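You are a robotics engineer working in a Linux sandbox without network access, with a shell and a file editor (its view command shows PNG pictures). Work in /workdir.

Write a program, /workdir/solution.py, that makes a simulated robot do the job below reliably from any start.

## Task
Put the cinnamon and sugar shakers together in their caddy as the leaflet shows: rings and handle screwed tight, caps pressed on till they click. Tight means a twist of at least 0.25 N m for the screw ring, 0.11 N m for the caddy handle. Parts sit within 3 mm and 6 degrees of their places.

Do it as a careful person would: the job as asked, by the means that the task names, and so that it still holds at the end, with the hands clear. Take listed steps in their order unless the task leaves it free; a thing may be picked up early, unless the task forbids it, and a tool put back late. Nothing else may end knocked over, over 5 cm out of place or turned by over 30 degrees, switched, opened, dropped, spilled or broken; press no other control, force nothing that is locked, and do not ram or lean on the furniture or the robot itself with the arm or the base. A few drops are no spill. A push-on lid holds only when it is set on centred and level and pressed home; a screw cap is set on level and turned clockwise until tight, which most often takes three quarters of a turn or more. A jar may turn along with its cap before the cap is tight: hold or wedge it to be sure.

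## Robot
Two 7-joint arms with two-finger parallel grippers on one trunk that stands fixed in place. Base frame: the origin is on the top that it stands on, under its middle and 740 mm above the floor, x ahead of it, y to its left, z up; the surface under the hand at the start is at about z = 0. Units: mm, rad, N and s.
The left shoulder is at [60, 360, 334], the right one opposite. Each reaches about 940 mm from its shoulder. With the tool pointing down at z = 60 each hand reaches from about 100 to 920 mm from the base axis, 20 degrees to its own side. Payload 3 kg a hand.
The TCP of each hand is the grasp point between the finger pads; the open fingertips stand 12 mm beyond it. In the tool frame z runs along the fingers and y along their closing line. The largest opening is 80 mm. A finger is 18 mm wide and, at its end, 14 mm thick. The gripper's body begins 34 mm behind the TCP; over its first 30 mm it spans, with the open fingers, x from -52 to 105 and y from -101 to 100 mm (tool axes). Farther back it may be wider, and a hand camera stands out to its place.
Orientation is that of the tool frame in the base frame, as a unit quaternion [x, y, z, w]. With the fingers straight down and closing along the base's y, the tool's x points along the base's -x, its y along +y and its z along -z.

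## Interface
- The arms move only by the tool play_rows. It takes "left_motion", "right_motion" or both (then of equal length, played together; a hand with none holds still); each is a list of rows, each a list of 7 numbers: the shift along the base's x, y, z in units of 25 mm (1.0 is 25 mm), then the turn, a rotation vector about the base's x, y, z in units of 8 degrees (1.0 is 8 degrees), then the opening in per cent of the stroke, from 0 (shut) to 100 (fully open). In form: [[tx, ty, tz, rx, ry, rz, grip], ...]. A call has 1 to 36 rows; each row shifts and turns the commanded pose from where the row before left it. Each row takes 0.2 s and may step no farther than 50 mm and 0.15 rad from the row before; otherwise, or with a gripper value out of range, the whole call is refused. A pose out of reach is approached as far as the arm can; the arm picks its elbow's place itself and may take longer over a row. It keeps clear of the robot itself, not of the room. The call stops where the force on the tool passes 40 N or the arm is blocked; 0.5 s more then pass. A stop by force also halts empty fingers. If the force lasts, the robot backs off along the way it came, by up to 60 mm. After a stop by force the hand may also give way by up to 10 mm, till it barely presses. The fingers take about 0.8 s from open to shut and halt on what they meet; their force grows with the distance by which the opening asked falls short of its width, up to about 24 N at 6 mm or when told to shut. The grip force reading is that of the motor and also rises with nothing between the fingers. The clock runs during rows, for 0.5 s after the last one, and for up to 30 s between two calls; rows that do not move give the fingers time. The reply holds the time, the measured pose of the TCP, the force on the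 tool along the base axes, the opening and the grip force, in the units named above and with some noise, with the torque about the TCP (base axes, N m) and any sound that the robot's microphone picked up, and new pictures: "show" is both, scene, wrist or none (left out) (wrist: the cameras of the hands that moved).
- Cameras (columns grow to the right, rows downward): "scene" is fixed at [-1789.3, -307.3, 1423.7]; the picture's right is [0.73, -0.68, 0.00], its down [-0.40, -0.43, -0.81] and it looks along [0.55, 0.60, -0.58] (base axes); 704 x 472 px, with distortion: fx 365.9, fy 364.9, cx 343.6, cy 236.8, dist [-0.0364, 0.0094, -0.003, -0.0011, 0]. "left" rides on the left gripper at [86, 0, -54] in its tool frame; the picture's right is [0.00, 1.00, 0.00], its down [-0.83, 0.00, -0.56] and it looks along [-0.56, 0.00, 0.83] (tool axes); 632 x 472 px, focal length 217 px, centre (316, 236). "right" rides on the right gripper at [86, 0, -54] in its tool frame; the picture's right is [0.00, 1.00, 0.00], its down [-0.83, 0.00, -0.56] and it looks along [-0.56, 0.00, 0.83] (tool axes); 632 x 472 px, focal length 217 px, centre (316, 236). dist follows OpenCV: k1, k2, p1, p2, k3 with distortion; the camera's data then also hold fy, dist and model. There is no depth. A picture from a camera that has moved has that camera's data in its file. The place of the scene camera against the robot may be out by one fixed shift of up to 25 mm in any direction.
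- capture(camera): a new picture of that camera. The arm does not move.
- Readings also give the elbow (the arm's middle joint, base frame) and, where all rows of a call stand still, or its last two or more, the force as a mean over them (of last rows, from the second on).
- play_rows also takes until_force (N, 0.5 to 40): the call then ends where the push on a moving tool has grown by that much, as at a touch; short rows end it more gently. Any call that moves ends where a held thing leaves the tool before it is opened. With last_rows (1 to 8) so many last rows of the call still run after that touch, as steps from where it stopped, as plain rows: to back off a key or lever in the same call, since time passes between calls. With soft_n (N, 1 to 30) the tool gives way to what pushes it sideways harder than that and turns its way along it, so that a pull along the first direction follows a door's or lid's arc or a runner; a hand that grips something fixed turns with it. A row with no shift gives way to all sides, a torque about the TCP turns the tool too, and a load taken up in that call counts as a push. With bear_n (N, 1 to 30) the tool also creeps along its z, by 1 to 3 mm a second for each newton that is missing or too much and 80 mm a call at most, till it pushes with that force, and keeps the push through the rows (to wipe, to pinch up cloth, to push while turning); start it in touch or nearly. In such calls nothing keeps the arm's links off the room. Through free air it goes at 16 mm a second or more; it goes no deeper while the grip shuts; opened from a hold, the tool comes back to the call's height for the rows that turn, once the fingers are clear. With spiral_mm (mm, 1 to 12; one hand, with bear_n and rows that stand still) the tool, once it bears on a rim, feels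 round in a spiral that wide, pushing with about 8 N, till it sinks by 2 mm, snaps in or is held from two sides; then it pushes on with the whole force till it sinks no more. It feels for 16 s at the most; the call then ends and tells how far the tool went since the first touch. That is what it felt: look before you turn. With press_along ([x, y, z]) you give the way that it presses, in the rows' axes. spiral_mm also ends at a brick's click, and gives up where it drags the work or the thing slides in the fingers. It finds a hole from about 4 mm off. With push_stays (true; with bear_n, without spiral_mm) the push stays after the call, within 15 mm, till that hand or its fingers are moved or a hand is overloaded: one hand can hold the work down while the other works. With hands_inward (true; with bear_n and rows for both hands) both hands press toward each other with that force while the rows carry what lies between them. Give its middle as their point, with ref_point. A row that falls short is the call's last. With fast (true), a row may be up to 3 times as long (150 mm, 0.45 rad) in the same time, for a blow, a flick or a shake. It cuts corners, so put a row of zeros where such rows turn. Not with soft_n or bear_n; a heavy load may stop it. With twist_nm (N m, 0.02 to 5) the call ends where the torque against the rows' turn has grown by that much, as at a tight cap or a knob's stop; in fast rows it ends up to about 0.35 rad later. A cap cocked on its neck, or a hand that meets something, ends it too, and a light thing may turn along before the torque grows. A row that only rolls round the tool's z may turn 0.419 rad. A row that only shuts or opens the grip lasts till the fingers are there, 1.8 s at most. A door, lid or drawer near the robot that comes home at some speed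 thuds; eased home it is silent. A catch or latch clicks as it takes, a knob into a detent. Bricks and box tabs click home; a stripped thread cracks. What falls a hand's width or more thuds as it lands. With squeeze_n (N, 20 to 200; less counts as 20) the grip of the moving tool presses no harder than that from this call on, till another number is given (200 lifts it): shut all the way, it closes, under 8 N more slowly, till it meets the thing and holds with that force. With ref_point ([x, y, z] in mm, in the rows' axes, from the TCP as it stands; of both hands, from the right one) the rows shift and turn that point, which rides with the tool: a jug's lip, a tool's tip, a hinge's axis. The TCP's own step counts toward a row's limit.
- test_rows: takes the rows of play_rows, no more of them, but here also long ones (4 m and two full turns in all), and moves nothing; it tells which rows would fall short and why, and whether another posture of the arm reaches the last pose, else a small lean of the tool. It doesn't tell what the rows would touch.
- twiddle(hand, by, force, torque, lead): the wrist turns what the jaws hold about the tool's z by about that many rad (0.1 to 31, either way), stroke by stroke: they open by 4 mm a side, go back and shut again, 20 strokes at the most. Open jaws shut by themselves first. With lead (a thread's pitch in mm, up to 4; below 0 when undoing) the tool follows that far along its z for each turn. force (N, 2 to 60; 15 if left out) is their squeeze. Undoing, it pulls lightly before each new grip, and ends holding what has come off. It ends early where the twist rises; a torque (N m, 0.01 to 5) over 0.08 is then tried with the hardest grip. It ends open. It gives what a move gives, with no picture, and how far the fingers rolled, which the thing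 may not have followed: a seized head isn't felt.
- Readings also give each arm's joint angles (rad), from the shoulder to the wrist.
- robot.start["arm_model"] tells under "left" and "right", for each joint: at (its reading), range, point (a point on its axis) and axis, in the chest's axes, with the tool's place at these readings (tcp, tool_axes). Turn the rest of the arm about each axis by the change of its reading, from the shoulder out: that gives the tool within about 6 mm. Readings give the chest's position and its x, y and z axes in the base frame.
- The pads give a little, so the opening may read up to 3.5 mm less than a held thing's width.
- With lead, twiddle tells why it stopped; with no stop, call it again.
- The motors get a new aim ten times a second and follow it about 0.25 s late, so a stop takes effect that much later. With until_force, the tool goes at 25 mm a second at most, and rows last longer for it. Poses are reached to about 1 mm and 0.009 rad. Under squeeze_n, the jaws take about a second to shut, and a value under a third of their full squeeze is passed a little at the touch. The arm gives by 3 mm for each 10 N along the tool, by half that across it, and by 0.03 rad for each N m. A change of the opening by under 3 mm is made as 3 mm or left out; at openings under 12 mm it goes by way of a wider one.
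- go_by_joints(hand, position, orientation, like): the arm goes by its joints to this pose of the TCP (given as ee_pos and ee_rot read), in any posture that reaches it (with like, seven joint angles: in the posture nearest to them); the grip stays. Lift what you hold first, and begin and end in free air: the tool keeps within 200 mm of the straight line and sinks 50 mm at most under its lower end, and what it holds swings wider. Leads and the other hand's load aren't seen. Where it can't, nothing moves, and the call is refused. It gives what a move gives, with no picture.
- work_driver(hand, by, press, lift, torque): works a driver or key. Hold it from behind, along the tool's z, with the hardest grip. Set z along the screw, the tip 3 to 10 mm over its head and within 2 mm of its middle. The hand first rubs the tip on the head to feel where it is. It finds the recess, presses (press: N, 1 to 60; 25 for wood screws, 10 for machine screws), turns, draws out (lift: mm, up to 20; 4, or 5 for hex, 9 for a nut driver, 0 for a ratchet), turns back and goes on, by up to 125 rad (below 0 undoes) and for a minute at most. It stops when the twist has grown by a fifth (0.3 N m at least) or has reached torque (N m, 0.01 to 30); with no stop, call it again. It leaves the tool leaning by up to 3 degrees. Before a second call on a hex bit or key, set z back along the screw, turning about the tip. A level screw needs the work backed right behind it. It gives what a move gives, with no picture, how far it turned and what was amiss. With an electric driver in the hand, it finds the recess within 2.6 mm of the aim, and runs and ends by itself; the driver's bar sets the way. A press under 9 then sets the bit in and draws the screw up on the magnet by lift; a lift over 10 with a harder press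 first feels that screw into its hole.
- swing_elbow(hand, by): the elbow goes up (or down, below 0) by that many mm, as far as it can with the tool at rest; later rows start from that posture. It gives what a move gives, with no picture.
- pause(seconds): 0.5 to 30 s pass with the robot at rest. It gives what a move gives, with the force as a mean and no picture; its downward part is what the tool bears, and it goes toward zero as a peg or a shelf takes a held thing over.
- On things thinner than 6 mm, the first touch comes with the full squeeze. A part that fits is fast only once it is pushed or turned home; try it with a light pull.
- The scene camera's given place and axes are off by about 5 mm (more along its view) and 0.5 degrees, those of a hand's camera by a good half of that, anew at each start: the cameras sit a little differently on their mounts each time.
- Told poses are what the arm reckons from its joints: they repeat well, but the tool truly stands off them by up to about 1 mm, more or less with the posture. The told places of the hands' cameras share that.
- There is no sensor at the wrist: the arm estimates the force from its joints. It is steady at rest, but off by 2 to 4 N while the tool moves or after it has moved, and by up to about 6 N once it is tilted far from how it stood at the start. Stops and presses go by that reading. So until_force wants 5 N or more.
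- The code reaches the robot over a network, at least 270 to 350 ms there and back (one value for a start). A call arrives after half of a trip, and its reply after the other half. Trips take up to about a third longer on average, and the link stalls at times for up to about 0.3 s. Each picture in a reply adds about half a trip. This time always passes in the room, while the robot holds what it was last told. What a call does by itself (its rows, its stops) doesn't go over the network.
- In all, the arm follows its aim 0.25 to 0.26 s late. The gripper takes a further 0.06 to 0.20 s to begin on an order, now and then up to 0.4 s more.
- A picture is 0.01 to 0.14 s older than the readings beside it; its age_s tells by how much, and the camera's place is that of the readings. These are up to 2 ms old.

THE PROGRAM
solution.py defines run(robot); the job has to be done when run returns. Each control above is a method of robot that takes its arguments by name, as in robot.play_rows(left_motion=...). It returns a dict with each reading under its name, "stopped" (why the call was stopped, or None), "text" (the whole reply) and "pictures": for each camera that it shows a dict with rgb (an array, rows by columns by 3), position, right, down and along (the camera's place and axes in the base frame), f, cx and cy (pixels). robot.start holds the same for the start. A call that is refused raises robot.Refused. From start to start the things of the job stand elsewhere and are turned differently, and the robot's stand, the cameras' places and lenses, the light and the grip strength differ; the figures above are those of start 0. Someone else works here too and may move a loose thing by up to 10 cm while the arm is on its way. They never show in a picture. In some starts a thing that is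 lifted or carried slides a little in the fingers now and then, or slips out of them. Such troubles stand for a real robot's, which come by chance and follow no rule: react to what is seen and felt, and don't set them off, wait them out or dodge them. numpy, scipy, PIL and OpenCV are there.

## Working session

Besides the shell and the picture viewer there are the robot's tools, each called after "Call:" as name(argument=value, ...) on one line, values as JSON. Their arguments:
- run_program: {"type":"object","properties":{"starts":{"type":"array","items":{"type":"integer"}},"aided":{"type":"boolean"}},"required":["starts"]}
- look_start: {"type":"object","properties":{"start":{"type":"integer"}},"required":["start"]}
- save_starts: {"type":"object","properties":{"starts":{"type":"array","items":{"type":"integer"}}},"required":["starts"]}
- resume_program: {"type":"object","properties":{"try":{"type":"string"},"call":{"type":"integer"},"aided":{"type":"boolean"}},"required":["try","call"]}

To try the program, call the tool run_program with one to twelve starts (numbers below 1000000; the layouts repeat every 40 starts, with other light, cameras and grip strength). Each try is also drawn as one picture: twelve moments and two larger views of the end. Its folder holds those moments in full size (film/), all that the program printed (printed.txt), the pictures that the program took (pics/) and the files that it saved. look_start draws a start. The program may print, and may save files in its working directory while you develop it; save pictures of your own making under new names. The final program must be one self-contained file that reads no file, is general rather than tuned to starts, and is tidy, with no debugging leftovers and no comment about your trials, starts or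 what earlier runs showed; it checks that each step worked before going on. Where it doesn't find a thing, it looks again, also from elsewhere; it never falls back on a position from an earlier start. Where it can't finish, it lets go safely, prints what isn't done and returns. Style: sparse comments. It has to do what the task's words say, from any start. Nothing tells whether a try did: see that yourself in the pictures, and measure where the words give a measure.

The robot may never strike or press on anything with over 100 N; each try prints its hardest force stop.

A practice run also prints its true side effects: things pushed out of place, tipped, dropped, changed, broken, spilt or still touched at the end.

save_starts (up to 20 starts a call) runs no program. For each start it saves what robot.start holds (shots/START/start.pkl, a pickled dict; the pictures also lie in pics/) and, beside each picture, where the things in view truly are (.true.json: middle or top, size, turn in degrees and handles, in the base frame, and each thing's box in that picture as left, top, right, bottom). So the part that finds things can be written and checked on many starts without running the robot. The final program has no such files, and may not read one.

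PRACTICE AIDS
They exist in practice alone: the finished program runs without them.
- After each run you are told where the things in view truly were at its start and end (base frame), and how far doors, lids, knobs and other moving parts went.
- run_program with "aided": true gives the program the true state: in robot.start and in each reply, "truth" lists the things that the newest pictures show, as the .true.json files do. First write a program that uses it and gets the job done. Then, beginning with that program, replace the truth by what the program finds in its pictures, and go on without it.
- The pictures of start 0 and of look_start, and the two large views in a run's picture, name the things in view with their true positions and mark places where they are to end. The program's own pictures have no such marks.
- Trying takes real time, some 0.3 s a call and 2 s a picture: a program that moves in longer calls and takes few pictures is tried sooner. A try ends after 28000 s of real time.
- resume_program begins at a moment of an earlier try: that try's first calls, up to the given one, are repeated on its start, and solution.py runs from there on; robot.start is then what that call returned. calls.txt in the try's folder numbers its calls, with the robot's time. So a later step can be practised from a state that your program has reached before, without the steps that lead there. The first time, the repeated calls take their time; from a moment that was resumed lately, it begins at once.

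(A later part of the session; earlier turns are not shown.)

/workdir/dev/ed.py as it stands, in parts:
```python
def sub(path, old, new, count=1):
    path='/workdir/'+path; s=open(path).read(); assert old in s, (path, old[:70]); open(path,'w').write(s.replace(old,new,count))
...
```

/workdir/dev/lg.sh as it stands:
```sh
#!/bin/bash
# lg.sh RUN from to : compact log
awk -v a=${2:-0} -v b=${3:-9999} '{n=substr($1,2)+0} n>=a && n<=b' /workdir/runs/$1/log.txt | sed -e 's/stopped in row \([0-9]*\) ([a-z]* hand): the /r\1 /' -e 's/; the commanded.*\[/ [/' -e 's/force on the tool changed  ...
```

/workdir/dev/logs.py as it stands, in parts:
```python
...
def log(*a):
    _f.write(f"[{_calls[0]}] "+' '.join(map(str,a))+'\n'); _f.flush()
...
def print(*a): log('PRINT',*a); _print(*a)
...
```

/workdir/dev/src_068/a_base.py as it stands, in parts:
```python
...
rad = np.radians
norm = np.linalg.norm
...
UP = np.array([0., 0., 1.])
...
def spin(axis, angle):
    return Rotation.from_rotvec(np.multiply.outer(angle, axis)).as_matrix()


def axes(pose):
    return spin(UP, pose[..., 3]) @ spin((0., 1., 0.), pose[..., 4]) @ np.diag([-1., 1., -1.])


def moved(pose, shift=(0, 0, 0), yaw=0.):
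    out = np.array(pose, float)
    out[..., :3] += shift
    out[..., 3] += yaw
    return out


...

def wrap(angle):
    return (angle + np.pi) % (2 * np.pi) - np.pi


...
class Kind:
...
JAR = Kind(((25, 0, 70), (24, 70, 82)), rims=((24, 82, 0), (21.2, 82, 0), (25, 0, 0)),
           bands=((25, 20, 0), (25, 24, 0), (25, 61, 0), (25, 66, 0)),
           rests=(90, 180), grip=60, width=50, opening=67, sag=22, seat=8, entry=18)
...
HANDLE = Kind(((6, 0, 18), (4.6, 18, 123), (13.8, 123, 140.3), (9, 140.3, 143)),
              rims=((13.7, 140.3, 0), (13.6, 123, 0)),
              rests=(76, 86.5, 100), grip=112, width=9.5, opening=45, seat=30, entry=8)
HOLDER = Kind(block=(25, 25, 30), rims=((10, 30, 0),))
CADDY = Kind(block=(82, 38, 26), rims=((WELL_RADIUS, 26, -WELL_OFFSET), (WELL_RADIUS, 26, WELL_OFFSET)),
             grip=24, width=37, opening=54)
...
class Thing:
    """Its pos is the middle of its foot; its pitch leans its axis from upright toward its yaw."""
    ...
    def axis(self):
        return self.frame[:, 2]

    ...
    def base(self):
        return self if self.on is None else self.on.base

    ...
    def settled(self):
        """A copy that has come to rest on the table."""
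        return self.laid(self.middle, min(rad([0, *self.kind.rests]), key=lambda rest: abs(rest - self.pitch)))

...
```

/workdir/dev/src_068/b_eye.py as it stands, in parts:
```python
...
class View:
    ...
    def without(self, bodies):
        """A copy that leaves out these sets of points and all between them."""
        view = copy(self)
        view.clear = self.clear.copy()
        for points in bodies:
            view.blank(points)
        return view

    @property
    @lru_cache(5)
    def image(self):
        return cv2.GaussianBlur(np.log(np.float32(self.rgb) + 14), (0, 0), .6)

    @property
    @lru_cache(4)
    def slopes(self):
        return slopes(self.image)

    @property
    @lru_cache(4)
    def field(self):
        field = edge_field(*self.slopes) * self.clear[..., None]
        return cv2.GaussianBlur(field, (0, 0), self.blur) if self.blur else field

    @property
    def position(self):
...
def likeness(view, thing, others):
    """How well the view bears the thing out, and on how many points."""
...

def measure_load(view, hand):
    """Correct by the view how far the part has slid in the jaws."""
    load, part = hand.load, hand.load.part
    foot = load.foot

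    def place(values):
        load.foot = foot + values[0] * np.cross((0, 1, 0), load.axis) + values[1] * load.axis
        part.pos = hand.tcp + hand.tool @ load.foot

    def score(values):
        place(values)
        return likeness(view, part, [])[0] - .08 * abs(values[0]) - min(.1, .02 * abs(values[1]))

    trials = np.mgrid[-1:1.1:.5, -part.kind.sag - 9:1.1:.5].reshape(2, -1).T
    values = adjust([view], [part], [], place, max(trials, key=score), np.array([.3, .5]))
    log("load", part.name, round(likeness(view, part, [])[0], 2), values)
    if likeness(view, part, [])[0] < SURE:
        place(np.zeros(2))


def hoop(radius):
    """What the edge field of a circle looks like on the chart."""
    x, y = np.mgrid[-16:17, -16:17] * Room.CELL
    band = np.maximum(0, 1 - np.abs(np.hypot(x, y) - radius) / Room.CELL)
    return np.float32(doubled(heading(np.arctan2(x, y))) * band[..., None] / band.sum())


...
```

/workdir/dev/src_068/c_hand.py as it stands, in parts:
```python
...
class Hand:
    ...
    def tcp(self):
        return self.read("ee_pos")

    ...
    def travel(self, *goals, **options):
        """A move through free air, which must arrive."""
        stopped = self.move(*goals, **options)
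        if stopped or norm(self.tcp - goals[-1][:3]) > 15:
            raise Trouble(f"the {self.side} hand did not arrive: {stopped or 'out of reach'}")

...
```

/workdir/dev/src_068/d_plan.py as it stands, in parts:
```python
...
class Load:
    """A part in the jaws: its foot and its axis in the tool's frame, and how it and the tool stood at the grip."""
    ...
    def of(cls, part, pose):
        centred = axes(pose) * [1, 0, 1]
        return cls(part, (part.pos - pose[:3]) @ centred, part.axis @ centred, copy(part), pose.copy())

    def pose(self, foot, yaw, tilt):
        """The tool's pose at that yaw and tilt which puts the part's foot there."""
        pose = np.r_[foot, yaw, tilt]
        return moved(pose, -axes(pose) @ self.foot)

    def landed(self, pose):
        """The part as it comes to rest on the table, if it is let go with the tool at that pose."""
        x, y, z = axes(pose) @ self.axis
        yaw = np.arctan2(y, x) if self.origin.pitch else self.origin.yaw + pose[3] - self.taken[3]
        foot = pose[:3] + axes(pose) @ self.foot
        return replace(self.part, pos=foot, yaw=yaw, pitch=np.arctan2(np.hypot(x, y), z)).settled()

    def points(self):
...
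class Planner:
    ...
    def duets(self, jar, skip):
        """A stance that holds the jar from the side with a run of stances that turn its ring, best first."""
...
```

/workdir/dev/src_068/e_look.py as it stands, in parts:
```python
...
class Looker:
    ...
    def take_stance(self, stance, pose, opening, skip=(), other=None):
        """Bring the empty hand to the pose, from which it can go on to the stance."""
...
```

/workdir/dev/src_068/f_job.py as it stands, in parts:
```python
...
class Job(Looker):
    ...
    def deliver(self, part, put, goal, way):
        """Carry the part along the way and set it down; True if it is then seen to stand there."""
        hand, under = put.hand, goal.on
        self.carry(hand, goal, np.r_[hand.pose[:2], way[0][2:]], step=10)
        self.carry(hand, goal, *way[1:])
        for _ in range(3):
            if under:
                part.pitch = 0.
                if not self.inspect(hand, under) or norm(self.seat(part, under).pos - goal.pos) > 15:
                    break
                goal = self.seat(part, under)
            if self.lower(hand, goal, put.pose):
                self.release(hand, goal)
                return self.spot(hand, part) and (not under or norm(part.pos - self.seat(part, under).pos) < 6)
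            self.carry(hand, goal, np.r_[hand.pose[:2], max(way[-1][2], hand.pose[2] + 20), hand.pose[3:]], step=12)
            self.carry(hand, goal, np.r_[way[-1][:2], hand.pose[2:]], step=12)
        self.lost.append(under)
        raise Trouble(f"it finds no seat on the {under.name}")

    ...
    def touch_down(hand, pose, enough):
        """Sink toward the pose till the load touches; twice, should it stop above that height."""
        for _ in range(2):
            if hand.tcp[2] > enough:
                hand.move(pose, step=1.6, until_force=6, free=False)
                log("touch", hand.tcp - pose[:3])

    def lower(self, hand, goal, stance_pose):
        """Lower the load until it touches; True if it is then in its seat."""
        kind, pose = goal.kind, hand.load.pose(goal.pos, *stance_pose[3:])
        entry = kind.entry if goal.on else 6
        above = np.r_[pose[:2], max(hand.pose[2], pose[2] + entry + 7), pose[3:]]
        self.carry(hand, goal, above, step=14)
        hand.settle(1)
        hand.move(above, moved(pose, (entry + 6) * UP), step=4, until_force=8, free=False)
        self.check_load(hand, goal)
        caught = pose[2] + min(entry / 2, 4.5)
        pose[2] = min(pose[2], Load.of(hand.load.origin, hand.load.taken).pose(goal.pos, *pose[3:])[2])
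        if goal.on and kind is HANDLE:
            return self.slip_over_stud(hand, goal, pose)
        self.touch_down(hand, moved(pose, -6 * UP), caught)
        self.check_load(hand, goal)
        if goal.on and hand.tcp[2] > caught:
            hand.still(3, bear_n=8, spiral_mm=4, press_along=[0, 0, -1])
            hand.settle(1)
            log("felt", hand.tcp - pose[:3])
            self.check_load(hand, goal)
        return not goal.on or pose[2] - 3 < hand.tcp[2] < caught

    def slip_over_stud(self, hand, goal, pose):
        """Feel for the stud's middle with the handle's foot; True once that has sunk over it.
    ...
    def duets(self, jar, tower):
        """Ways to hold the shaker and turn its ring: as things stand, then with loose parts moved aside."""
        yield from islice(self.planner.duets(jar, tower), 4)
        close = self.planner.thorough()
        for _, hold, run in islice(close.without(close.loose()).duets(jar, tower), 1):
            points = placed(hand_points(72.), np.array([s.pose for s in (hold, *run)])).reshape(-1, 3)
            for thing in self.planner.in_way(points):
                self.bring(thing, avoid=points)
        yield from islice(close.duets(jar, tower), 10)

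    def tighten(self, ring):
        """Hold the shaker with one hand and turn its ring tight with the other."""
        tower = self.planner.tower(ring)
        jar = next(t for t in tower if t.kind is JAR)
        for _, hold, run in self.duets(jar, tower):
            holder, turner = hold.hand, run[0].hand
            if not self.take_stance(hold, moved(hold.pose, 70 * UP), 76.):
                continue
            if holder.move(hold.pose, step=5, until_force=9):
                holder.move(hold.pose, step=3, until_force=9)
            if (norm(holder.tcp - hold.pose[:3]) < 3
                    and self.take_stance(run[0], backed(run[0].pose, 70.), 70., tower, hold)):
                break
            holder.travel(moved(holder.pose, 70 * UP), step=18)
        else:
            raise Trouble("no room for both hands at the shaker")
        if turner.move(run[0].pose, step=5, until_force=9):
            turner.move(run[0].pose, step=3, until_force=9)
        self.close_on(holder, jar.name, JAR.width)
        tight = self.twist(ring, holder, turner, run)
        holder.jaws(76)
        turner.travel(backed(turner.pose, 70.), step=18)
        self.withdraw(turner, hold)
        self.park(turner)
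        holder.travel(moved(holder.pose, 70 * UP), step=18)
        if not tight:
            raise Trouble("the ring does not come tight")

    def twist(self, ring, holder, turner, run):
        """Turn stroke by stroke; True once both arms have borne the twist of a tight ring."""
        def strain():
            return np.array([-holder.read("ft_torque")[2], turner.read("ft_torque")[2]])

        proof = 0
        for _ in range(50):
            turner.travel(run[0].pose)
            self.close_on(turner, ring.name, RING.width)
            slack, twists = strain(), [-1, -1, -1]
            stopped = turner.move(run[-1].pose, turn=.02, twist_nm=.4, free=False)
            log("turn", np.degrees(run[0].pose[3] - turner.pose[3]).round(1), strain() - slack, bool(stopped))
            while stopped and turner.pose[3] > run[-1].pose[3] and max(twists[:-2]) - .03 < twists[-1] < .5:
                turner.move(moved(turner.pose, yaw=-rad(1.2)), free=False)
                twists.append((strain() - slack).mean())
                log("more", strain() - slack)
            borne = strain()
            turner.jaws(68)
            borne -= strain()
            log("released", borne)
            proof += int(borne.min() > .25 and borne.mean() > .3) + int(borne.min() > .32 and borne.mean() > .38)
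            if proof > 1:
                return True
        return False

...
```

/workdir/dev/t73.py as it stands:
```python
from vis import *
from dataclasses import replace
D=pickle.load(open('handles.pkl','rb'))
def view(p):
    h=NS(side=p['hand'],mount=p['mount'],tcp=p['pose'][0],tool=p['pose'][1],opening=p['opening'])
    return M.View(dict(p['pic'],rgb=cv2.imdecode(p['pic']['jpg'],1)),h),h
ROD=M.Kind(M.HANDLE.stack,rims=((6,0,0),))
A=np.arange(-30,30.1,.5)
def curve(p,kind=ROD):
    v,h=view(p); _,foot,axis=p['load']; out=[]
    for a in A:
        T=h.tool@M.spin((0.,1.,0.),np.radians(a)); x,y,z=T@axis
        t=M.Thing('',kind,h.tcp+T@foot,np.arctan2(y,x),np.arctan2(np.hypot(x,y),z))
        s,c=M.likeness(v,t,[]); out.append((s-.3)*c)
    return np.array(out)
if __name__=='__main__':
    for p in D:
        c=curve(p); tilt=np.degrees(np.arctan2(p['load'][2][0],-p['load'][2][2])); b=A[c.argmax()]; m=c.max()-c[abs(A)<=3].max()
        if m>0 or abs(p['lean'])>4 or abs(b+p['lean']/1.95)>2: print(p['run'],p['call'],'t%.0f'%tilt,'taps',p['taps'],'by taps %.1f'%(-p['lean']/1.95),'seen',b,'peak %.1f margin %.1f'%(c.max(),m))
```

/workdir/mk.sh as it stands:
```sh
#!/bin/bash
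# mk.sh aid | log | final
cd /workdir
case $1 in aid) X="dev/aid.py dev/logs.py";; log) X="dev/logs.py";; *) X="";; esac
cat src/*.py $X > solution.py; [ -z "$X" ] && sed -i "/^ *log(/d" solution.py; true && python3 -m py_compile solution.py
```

```bash
cd /workdir/dev && python3 - <<'E'
from ed import *
sub(A,'''HOLDER = Kind(block=''','''ROD = Kind(HANDLE.stack, rims=((6, 0, 0),))
HOLDER = Kind(block=''')
sub(A,'''    @property
    def lift(self):
        """How far it has to rise before it may move sideways."""
        return 14 + self.kind.sag + (0 if self.on is None else 25 if self.on.kind is HOLDER else self.kind.entry)
''','''    @property
    def entry(self):
        """How far above its place it can catch on what it rests on."""
        return 0 if self.on is None else 25 if self.on.kind is HOLDER else self.kind.entry

    @property
    def lift(self):
        """How far it has to rise before it may move sideways."""
        return 14 + self.kind.sag + self.entry
''')
sub(A,'''def wrap(angle):''','''def yaw_and_pitch(axis):
    return np.arctan2(axis[1], axis[0]), np.arctan2(np.hypot(*axis[:2]), axis[2])


def wrap(angle):''')
sub(B,'''def hoop(radius):''','''def measure_swing(view, hand):
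    """The angle by which the handle has swung between the pads; 0 unless the view plainly shows one."""
    def support(angle):
        tool = hand.tool @ spin((0., 1., 0.), angle)
        rod = Thing("rod", ROD, hand.tcp + tool @ hand.load.foot, *yaw_and_pitch(tool @ hand.load.axis))
        score, count = likeness(view, rod, [])
        return (score - .3) * count + 6 * (abs(angle) < rad(3.2))

    angle = max(rad(np.arange(-40, 40.1, .5)), key=support)
    return angle if abs(angle) > rad(3.2) else 0.


def hoop(radius):''')
sub(P,'''        x, y, z = axes(pose) @ self.axis
        yaw = np.arctan2(y, x) if self.origin.pitch else self.origin.yaw + pose[3] - self.taken[3]
        foot = pose[:3] + axes(pose) @ self.foot
        return replace(self.part, pos=foot, yaw=yaw, pitch=np.arctan2(np.hypot(x, y), z)).settled()
''','''        yaw, pitch = yaw_and_pitch(axes(pose) @ self.axis)
        if not self.origin.pitch:
            yaw = self.origin.yaw + pose[3] - self.taken[3]
        return replace(self.part, pos=pose[:3] + axes(pose) @ self.foot, yaw=yaw, pitch=pitch).settled()

    def swing(self, angle):
        """Note that the part has turned between the pads."""
        log("swing", np.degrees(angle))
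        self.taken[4] -= angle
        self.foot, self.axis = [self.foot, self.axis] @ spin((0., 1., 0.), angle).T
''')
sub(L,'''        measure_load(view, hand)
        hidden''','''        measure_load(view, hand)
        if hand.load.part.kind is HANDLE:
            hand.load.swing(measure_swing(view, hand))
        hidden''')
sub(J,'''        hand, under = put.hand, goal.on
''','''        hand, under, change = put.hand, goal.on, put.pose - put.hand.load.taken
''')
sub(J,'''self.lower(hand, goal, put.pose)''','''self.lower(hand, goal, hand.load.taken + change)''')
sub(J,'''        kind, pose = goal.kind, hand.load.pose(goal.pos, *stance_pose[3:])
        entry = kind.entry if goal.on else 6
''','''        pose, entry = hand.load.pose(goal.pos, *stance_pose[3:]), goal.entry or 6
''')
sub(J,'''        if goal.on and kind is HANDLE:
            return self.slip_over_stud(hand, goal, pose)
''','''        if goal.kind is HANDLE and goal.base.kind is CADDY:
            self.touch_down(hand, moved(pose, (entry + 6) * UP), pose[2] + 35)
            return hand.tcp[2] < pose[2] + 35 and self.slip_over_stud(hand, goal, pose)
''')
sub(J,'''        jar = next(t for t in tower if t.kind is JAR)
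        for _, hold, run in self.duets(jar, tower):
            holder, turner = hold.hand, run[0].hand
            if not self.take_stance(hold, moved(hold.pose, 70 * UP), 76.):
                continue
''','''        jar, failed = next(t for t in tower if t.kind is JAR), []
        for _, hold, run in self.duets(jar, tower):
            holder, turner = hold.hand, run[0].hand
            if (sum(norm(run[0].pose - pose) < .5 for pose in failed) > 1
                    or not self.take_stance(hold, moved(hold.pose, 70 * UP), 76.)):
                continue
''')
sub(J,'''                break
            holder.travel(moved(holder.pose, 70 * UP), step=18)
''','''                break
            failed.append(run[0].pose)
            holder.travel(moved(holder.pose, 70 * UP), step=18)
''')
sub(J,'islice(close.duets(jar, tower), 10)','islice(close.duets(jar, tower), 30)')
sub(J,'''            proof += int(borne.min() > .25 and borne.mean() > .3) + int(borne.min() > .32 and borne.mean() > .38)
''','''            proof = proof + int(borne.min() > .25 and borne.mean() > .3) if borne.mean() > .15 else 0
''')
sub(J,'True once both arms have borne the twist of a tight ring.','True once both arms have twice borne the twist of a tight ring.')
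E
cd .. && ./mk.sh log && python3 dev/lint.py; awk 'length>120' src/*.py | grep -v "log(" ; grep -n "arctan2" src/b_eye.py; cat dev/vis.py | head -20
```

```text
locate unused local {'score'}
259:    return np.float32(doubled(heading(np.arctan2(x, y))) * band[..., None] / band.sum())
from load import *
import cv2,glob
from types import SimpleNamespace as NS
KIND={'shaker caddy':M.CADDY,'handle holder':M.HOLDER,'caddy handle':M.HANDLE}
def kind_of(n): return KIND.get(n) or ({'shaker':M.JAR,'sieve':M.SIEVE,'ring':M.RING,'cap':M.CAP}.get(n.split()[-1]))
def true_things(truth):
    out=[]
    for t in truth:
        k=kind_of(t['name'])
        if k: out.append(M.Thing(t['name'],k,np.array([*t['centre'][:2],t['foot_top_z'][0]],float),np.radians(t['yaw']))); out[-1].tilt=t['tilt']
    return out
class Run:
    def __init__(s,name):
        s.name=name; s.P=pickle.load(open(f'/workdir/runs/{name}/log.pkl','rb')); s.hands={h:NS(side=h,mount=np.zeros(6)) for h in('left','right')}
        for p in s.P:
            if p['pic'].get('jpg') is not None: p['pic']['rgb']=cv2.imdecode(p['pic']['jpg'],1)
        s.ns=next((i for i,p in enumerate(s.P) if not(p['name'][:1].isdigit() or p['name'][:3] in('cal','sur'))),len(s.P))
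        T={}
        for p in s.P[:s.ns]:
            for t in p['truth'] or []: T.setdefault((t['name'],tuple(t['centre'])),t)
```

```bash
cd /workdir/dev && cat > t75.py <<'E'
from t73 import *
import time
t0=time.time(); n=0
for p in D:
    v,h=view(p); _,foot,axis=p['load']; h.load=NS(foot=foot,axis=axis)
    a=M.measure_swing(v,h); n+=1
    if a: print(p['run'],p['call'],'swing %.1f'%np.degrees(a),'by taps %.1f'%(-p['lean']/1.95),p['taps'])
print(n,(time.time()-t0)/n)
# sign check
part=M.Thing('handle',M.HANDLE,np.array([300,0,5.]))
pose=np.array([300,0,117,.4,.3]); L=M.Load.of(part,pose); L.swing(.2)
print(M.axes(L.taken)@L.axis, L.pose(part.pos,*L.taken[3:]), M.Load.of(L.origin,L.taken).foot, L.foot)
E
python3 t75.py; cat ../dev/b7.py; cat ../res.sh; ./lg.sh 068_start307 380 9999 140 | grep -n -v "tap\|touch\|more" | head -50
```

```text
048_start198 15 swing 6.0 by taps nan 0
067_start288 416 swing 6.0 by taps 4.9 10
068_start307 435 swing 17.0 by taps -15.9 11
068_start307 463 swing 19.5 by taps -16.4 26
068_start307 522 swing 34.0 by taps 5.6 12
120 0.09042139848073323
[-0. -0.  1.] [300.   -0.  117.    0.4   0.1] [-11.18   0.   111.44] [-11.18   0.   111.44]
def _body(self):
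    things=self.things; caddy=things['caddy']
    self.bring(things["handle"], self.seat(things["handle"], caddy))
    self.persist(self.screw_handle, things["handle"])
#!/bin/bash
# res.sh RUN CALL body.py
cd /workdir; (cat src/*.py dev/logs.py; echo "RUN,CALL='$1',$2"; cat $3 dev/resume.py) > solution.py; python3 -m py_compile solution.py
2:[383] press [ 441.9 -207.1 123.3] [1.1 0.8 9.8] [False, False]
3:[384] play_rows left [442.0, -207.0, 122.4] [0.6, 3.3, 14.4] ['heard: snap']
4:[384] press [ 442. -207. 122.4] [ 0.6 3.3 14.4] [True, False]
5:[387] pinpoint? brown cap [ 441.07 -206.5 96. ]
6:[387] pinpoint brown cap 0.63 [ 441.56 -206.42 96. ]
7:[387] BRING white cap white cap
8:[387] TAKE_STANCE left:[352. 147. 14.] y-21 t0 
9:[392] GRASP white cap left:[352. 147. 14.] y-21 t0
10:[393] pinpoint? white cap [351.83 147.17 0. ]
11:[393] pinpoint white cap 0.7 [351.54 147.46 0. ]
12:[396] DELIVER white cap left:[ 358. -236. 110.] y-48 t0 white cap 
13:[399] load white cap 0.47 [ 0.05 -0.41]
14:[399] pinpoint? second ring [ 357.6 -236.13 78.5 ]
15:[399] pinpoint second ring 0.66 [ 357.66 -236.27 78.5 ]
18:[405] pinpoint? white cap [ 357.66 -236.27 96. ]
19:[405] pinpoint white cap 0.7 [ 357.56 -236.04 96. ]
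20:[405] PRESS white cap
21:[405] TAKE_STANCE left:[ 358. -236. 124.] y-108 t0 
22:[410] pinpoint? white cap [ 357.56 -236.04 96. ]
23:[410] pinpoint white cap 0.65 [ 357.87 -236.32 96. ]
25:[414] press [ 358.8 -237.4 123.6] [-0.8 2.1 10.3] [False, False]
26:[415] press [ 358.9 -238.1 123.5] [-0.8 4.1 14.2] [False, False]
27:[416] play_rows left [359.1, -237.9, 122.3] [-2.2, 7.7, 20.5] ['heard: snap']
28:[416] press [ 359.1 -237.9 122.3] [-2.2 7.7 20.5] [True, False]
29:[419] pinpoint? white cap [ 357.87 -236.32 96. ]
30:[419] pinpoint white cap 0.65 [ 358.07 -234.98 96. ]
31:[419] BRING handle handle
32:[419] TAKE_STANCE right:[232. 242. 114.] y254 t30 
33:[419] TAKE_STANCE right:[232. 242. 114.] y14 t45 
34:[427] GRASP handle right:[232. 242. 114.] y14 t45
35:[428] pinpoint? handle [231.8 242.32 5. ]
36:[428] pinpoint handle 0.76 [232.75 241.87 5. ]
37:[431] DELIVER handle right:[ 401. -221. 138.] y37 t45 handle 
38:[435] load handle 0.0 [0. 0.]
39:[435] pinpoint? caddy [ 400.5 -221.45 0. ]
40:[435] pinpoint caddy 0.58 [ 400.79 -221.65 0. ]
42:[437] SLIP_OVER_STUD handle 
43:[438] play_rows right [407.2, -217.3, 215.8] [0.7, -3.6, 2.2] r5 force on the tool passed its limit at 48 N (the readings are from after the
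79:[463] load handle 0.17 [ 0.02 -0.01]
80:[463] pinpoint? caddy [ 400.79 -221.65 0. ]
81:[463] pinpoint caddy 0.52 [ 399.83 -220.2 0. ]
83:[465] SLIP_OVER_STUD handle 
84:[466] play_rows right [403.8, -217.0, 214.1] [1.2, -4.9, -2.6] r5 force on the tool passed its limit at 47 N (the readings are from after th
154:[522] load handle 0.11 [0. 0.01]
155:[522] pinpoint? caddy [ 399.83 -220.2 0. ]
156:[522] pinpoint caddy 0.41 [ 400.1 -220.23 -0. ]
157:[522] FOLLOW caddy 
158:[522] pinpoint? caddy [ 399.83 -220.2 0. ]
159:[522] pinpoint caddy 0.38 [ 399.58 -217.69 0. ]
160:[522] PRINT Trying again with the handle: it finds no seat on the caddy
```

```bash
cd /workdir && ./res.sh 068_start307 419 dev/b7.py && cat dev/resume.py | head -30
```

```text
def _restore(job,run,call):
    import os,re
    P=pickle.load(open(f'/workdir/runs/{run}/log.pkl','rb')); p=[p for p in P if p['call']<=call+1][-1]
    K={n:k for k,ns in NAMES.items() for n in ns}; K['handle']=HANDLE
    for n,v in p['things'].items(): job.things[n]=Thing(n,K[n],v[0].copy(),v[1],v[3] if len(v)>3 else 0.)
    for n,v in p['things'].items(): job.things[n].on=job.things.get(v[2])
    if os.path.exists(f'/workdir/runs/{run}/room.pkl'):
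        R=pickle.load(open(f'/workdir/runs/{run}/room.pkl','rb')); job.room.wall=R.get('wall',658.); job.room.leaflets,job.room.sheets,job.room.clutter=R['leaflets'],R['sheets'],R['clutter'] if R['clutter'].min()<0 else R['clutter']-2*cv2.distanceTransform(np.uint8(R['clutter']==0),cv2.DIST_L2,5)
        for h,m in zip(job.hands,R['mounts']): h.mount=m
    else:
        l=next(l for l in open(f'/workdir/runs/{run}/log.txt') if 'mounts' in l); a,b=l.split('mounts')[1].split('leaflets')
        for h,m in zip(job.hands,eval(a,{'array':np.array})): h.mount=m/[1,1,1,57,57,57]
        for x,y,yaw in eval(b): job.room.add_leaflet(np.array([x,y,0])-137*heading(yaw),yaw)
    for h in job.hands: h.grip=h.opening
_init2=Job.__init__
def _i2(self,r):
    if 'arm_model' not in r.start:
        s=pickle.load(open(f'/workdir/shots/{int(RUN.split("start")[1])%40}/start.pkl','rb')); r.start=dict(s,**r.start)
    _init2(self,r); _restore(self,RUN,CALL)
Job.__init__=_i2
Job.steps=lambda self: {"body": lambda: _body(self)}
```

Call:
resume_program(try="068_start307", call=419)

```text
start 307: the program ran to its end; ended at 1116 s after 64 calls; force stops 0; side effects: none; picture: runs/070_start307/film.png
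truly, at the start (base frame, mm): shaker caddy middle [165.0, 62.0, 19.0], turned 0.0 degrees; cinnamon shaker middle [343.0, -133.0, 41.0], turned -20.0 degrees; gold sieve middle [356.0, 323.0, 12.0], turned 9.0 degrees; sugar shaker middle [154.0, 172.0, 41.0], turned -171.0 degrees; silver sieve middle [202.0, -170.0, 12.0], turned -69.0 degrees; screw ring middle [330.0, 45.0, 7.0], turned 43.0 degrees; brown cap middle [74.0, -79.0, 8.0], turned 166.0 degrees; screw ring middle [330.0, 236.0, 7.0], turned -26.0 degrees; white cap middle [351.0, 148.0, 8.0], turned 94.0 degrees; caddy handle middle [231.0, 243.0, 77.0], turned 71.0 degrees; leaflet middle [529.0, 161.0, 133.0], turned -89.0 degrees; handle holder middle [231.0, 243.0, 15.0], turned -109.0 degrees
truly, at the end (base frame, mm): shaker caddy middle [401.0, -222.0, 19.0], turned -163.0 degrees; cinnamon shaker middle [444.0, -209.0, 49.0], turned 163.0 degrees; sugar shaker middle [360.0, -236.0, 49.0], turned 67.0 degrees; screw ring middle [444.0, -209.0, 86.0], turned 26.0 degrees; brown cap middle [444.0, -210.0, 103.0], turned -164.0 degrees; screw ring middle [360.0, -236.0, 86.0], turned -91.0 degrees; white cap middle [360.0, -235.0, 103.0], turned 64.0 degrees; caddy handle middle [401.0, -222.0, 98.0], turned 85.0 degrees; leaflet middle [573.0, -730.0, 133.0], turned -90.0 degrees
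The shakers stand assembled in their caddy.
```

```bash
cd /workdir && dev/lg.sh 070_start307 0 9999 140 | grep -v "touch\|more\|pinpoint?" | head -50
```

```text
[0] BRING handle handle
[0] TAKE_STANCE right:[232. 242. 114.] y254 t30 
[0] TAKE_STANCE right:[232. 242. 114.] y14 t45 
[8] GRASP handle right:[232. 242. 114.] y14 t45
[9] pinpoint handle 0.75 [232.83 241.91 5. ]
[12] DELIVER handle right:[ 401. -221. 138.] y37 t45 handle 
[16] load handle 0.0 [0. 0.]
[16] swing 8.0
[16] pinpoint caddy 0.59 [ 400.6 -221.75 0. ]
[18] SLIP_OVER_STUD handle 
[20] tap [11. 0.] True
[22] tap [13. 0.] False
[24] tap [11. 0.] False
[26] tap [9. 0.] True
[28] tap [-10. 0.] False
[30] tap [-8. 0.] True
[30] chord 17
[32] tap [0.5 0. ] False
[38] pinpoint handle 0.68 [ 401.83 -221.4 30. ]
[38] SCREW_HANDLE handle
[38] TAKE_STANCE right:[ 402. -221. 161.] y67 t0 
[43] pinpoint handle 0.67 [ 401.52 -221.74 30. ]
[46] twiddle [ 401.3 -221.6 157.5] [ 0.01 -0.21 0.41 2.83 0.15 0.5 1.73] 44.2 ['fingers rolled: 18.326', 'strokes: 7']
[47] twiddle right [401.3, -222.2, 155.0] [-1.4, -0.9, 0.1] the twist at the wrist rose to the torque asked for []
[47] twiddle [ 401.3 -222.2 155. ] [ 0.35 -0.19 0.04 2.83 -0. 0.48 -0.9 ] 44.2 ['fingers rolled: 6.353', 'strokes: 5', 'stopped: the twist a
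[52] released 0.26
[59] released 0.44
[62] pinpoint handle 0.71 [ 401.71 -222.48 25.5 ]
[62] PRINT The shakers stand assembled in their caddy.
[64] cpu 2.667580778 MB 171
```

```bash
cd /workdir && ./mk.sh log && cp -r src dev/src_070
```

```text
(no output)
```

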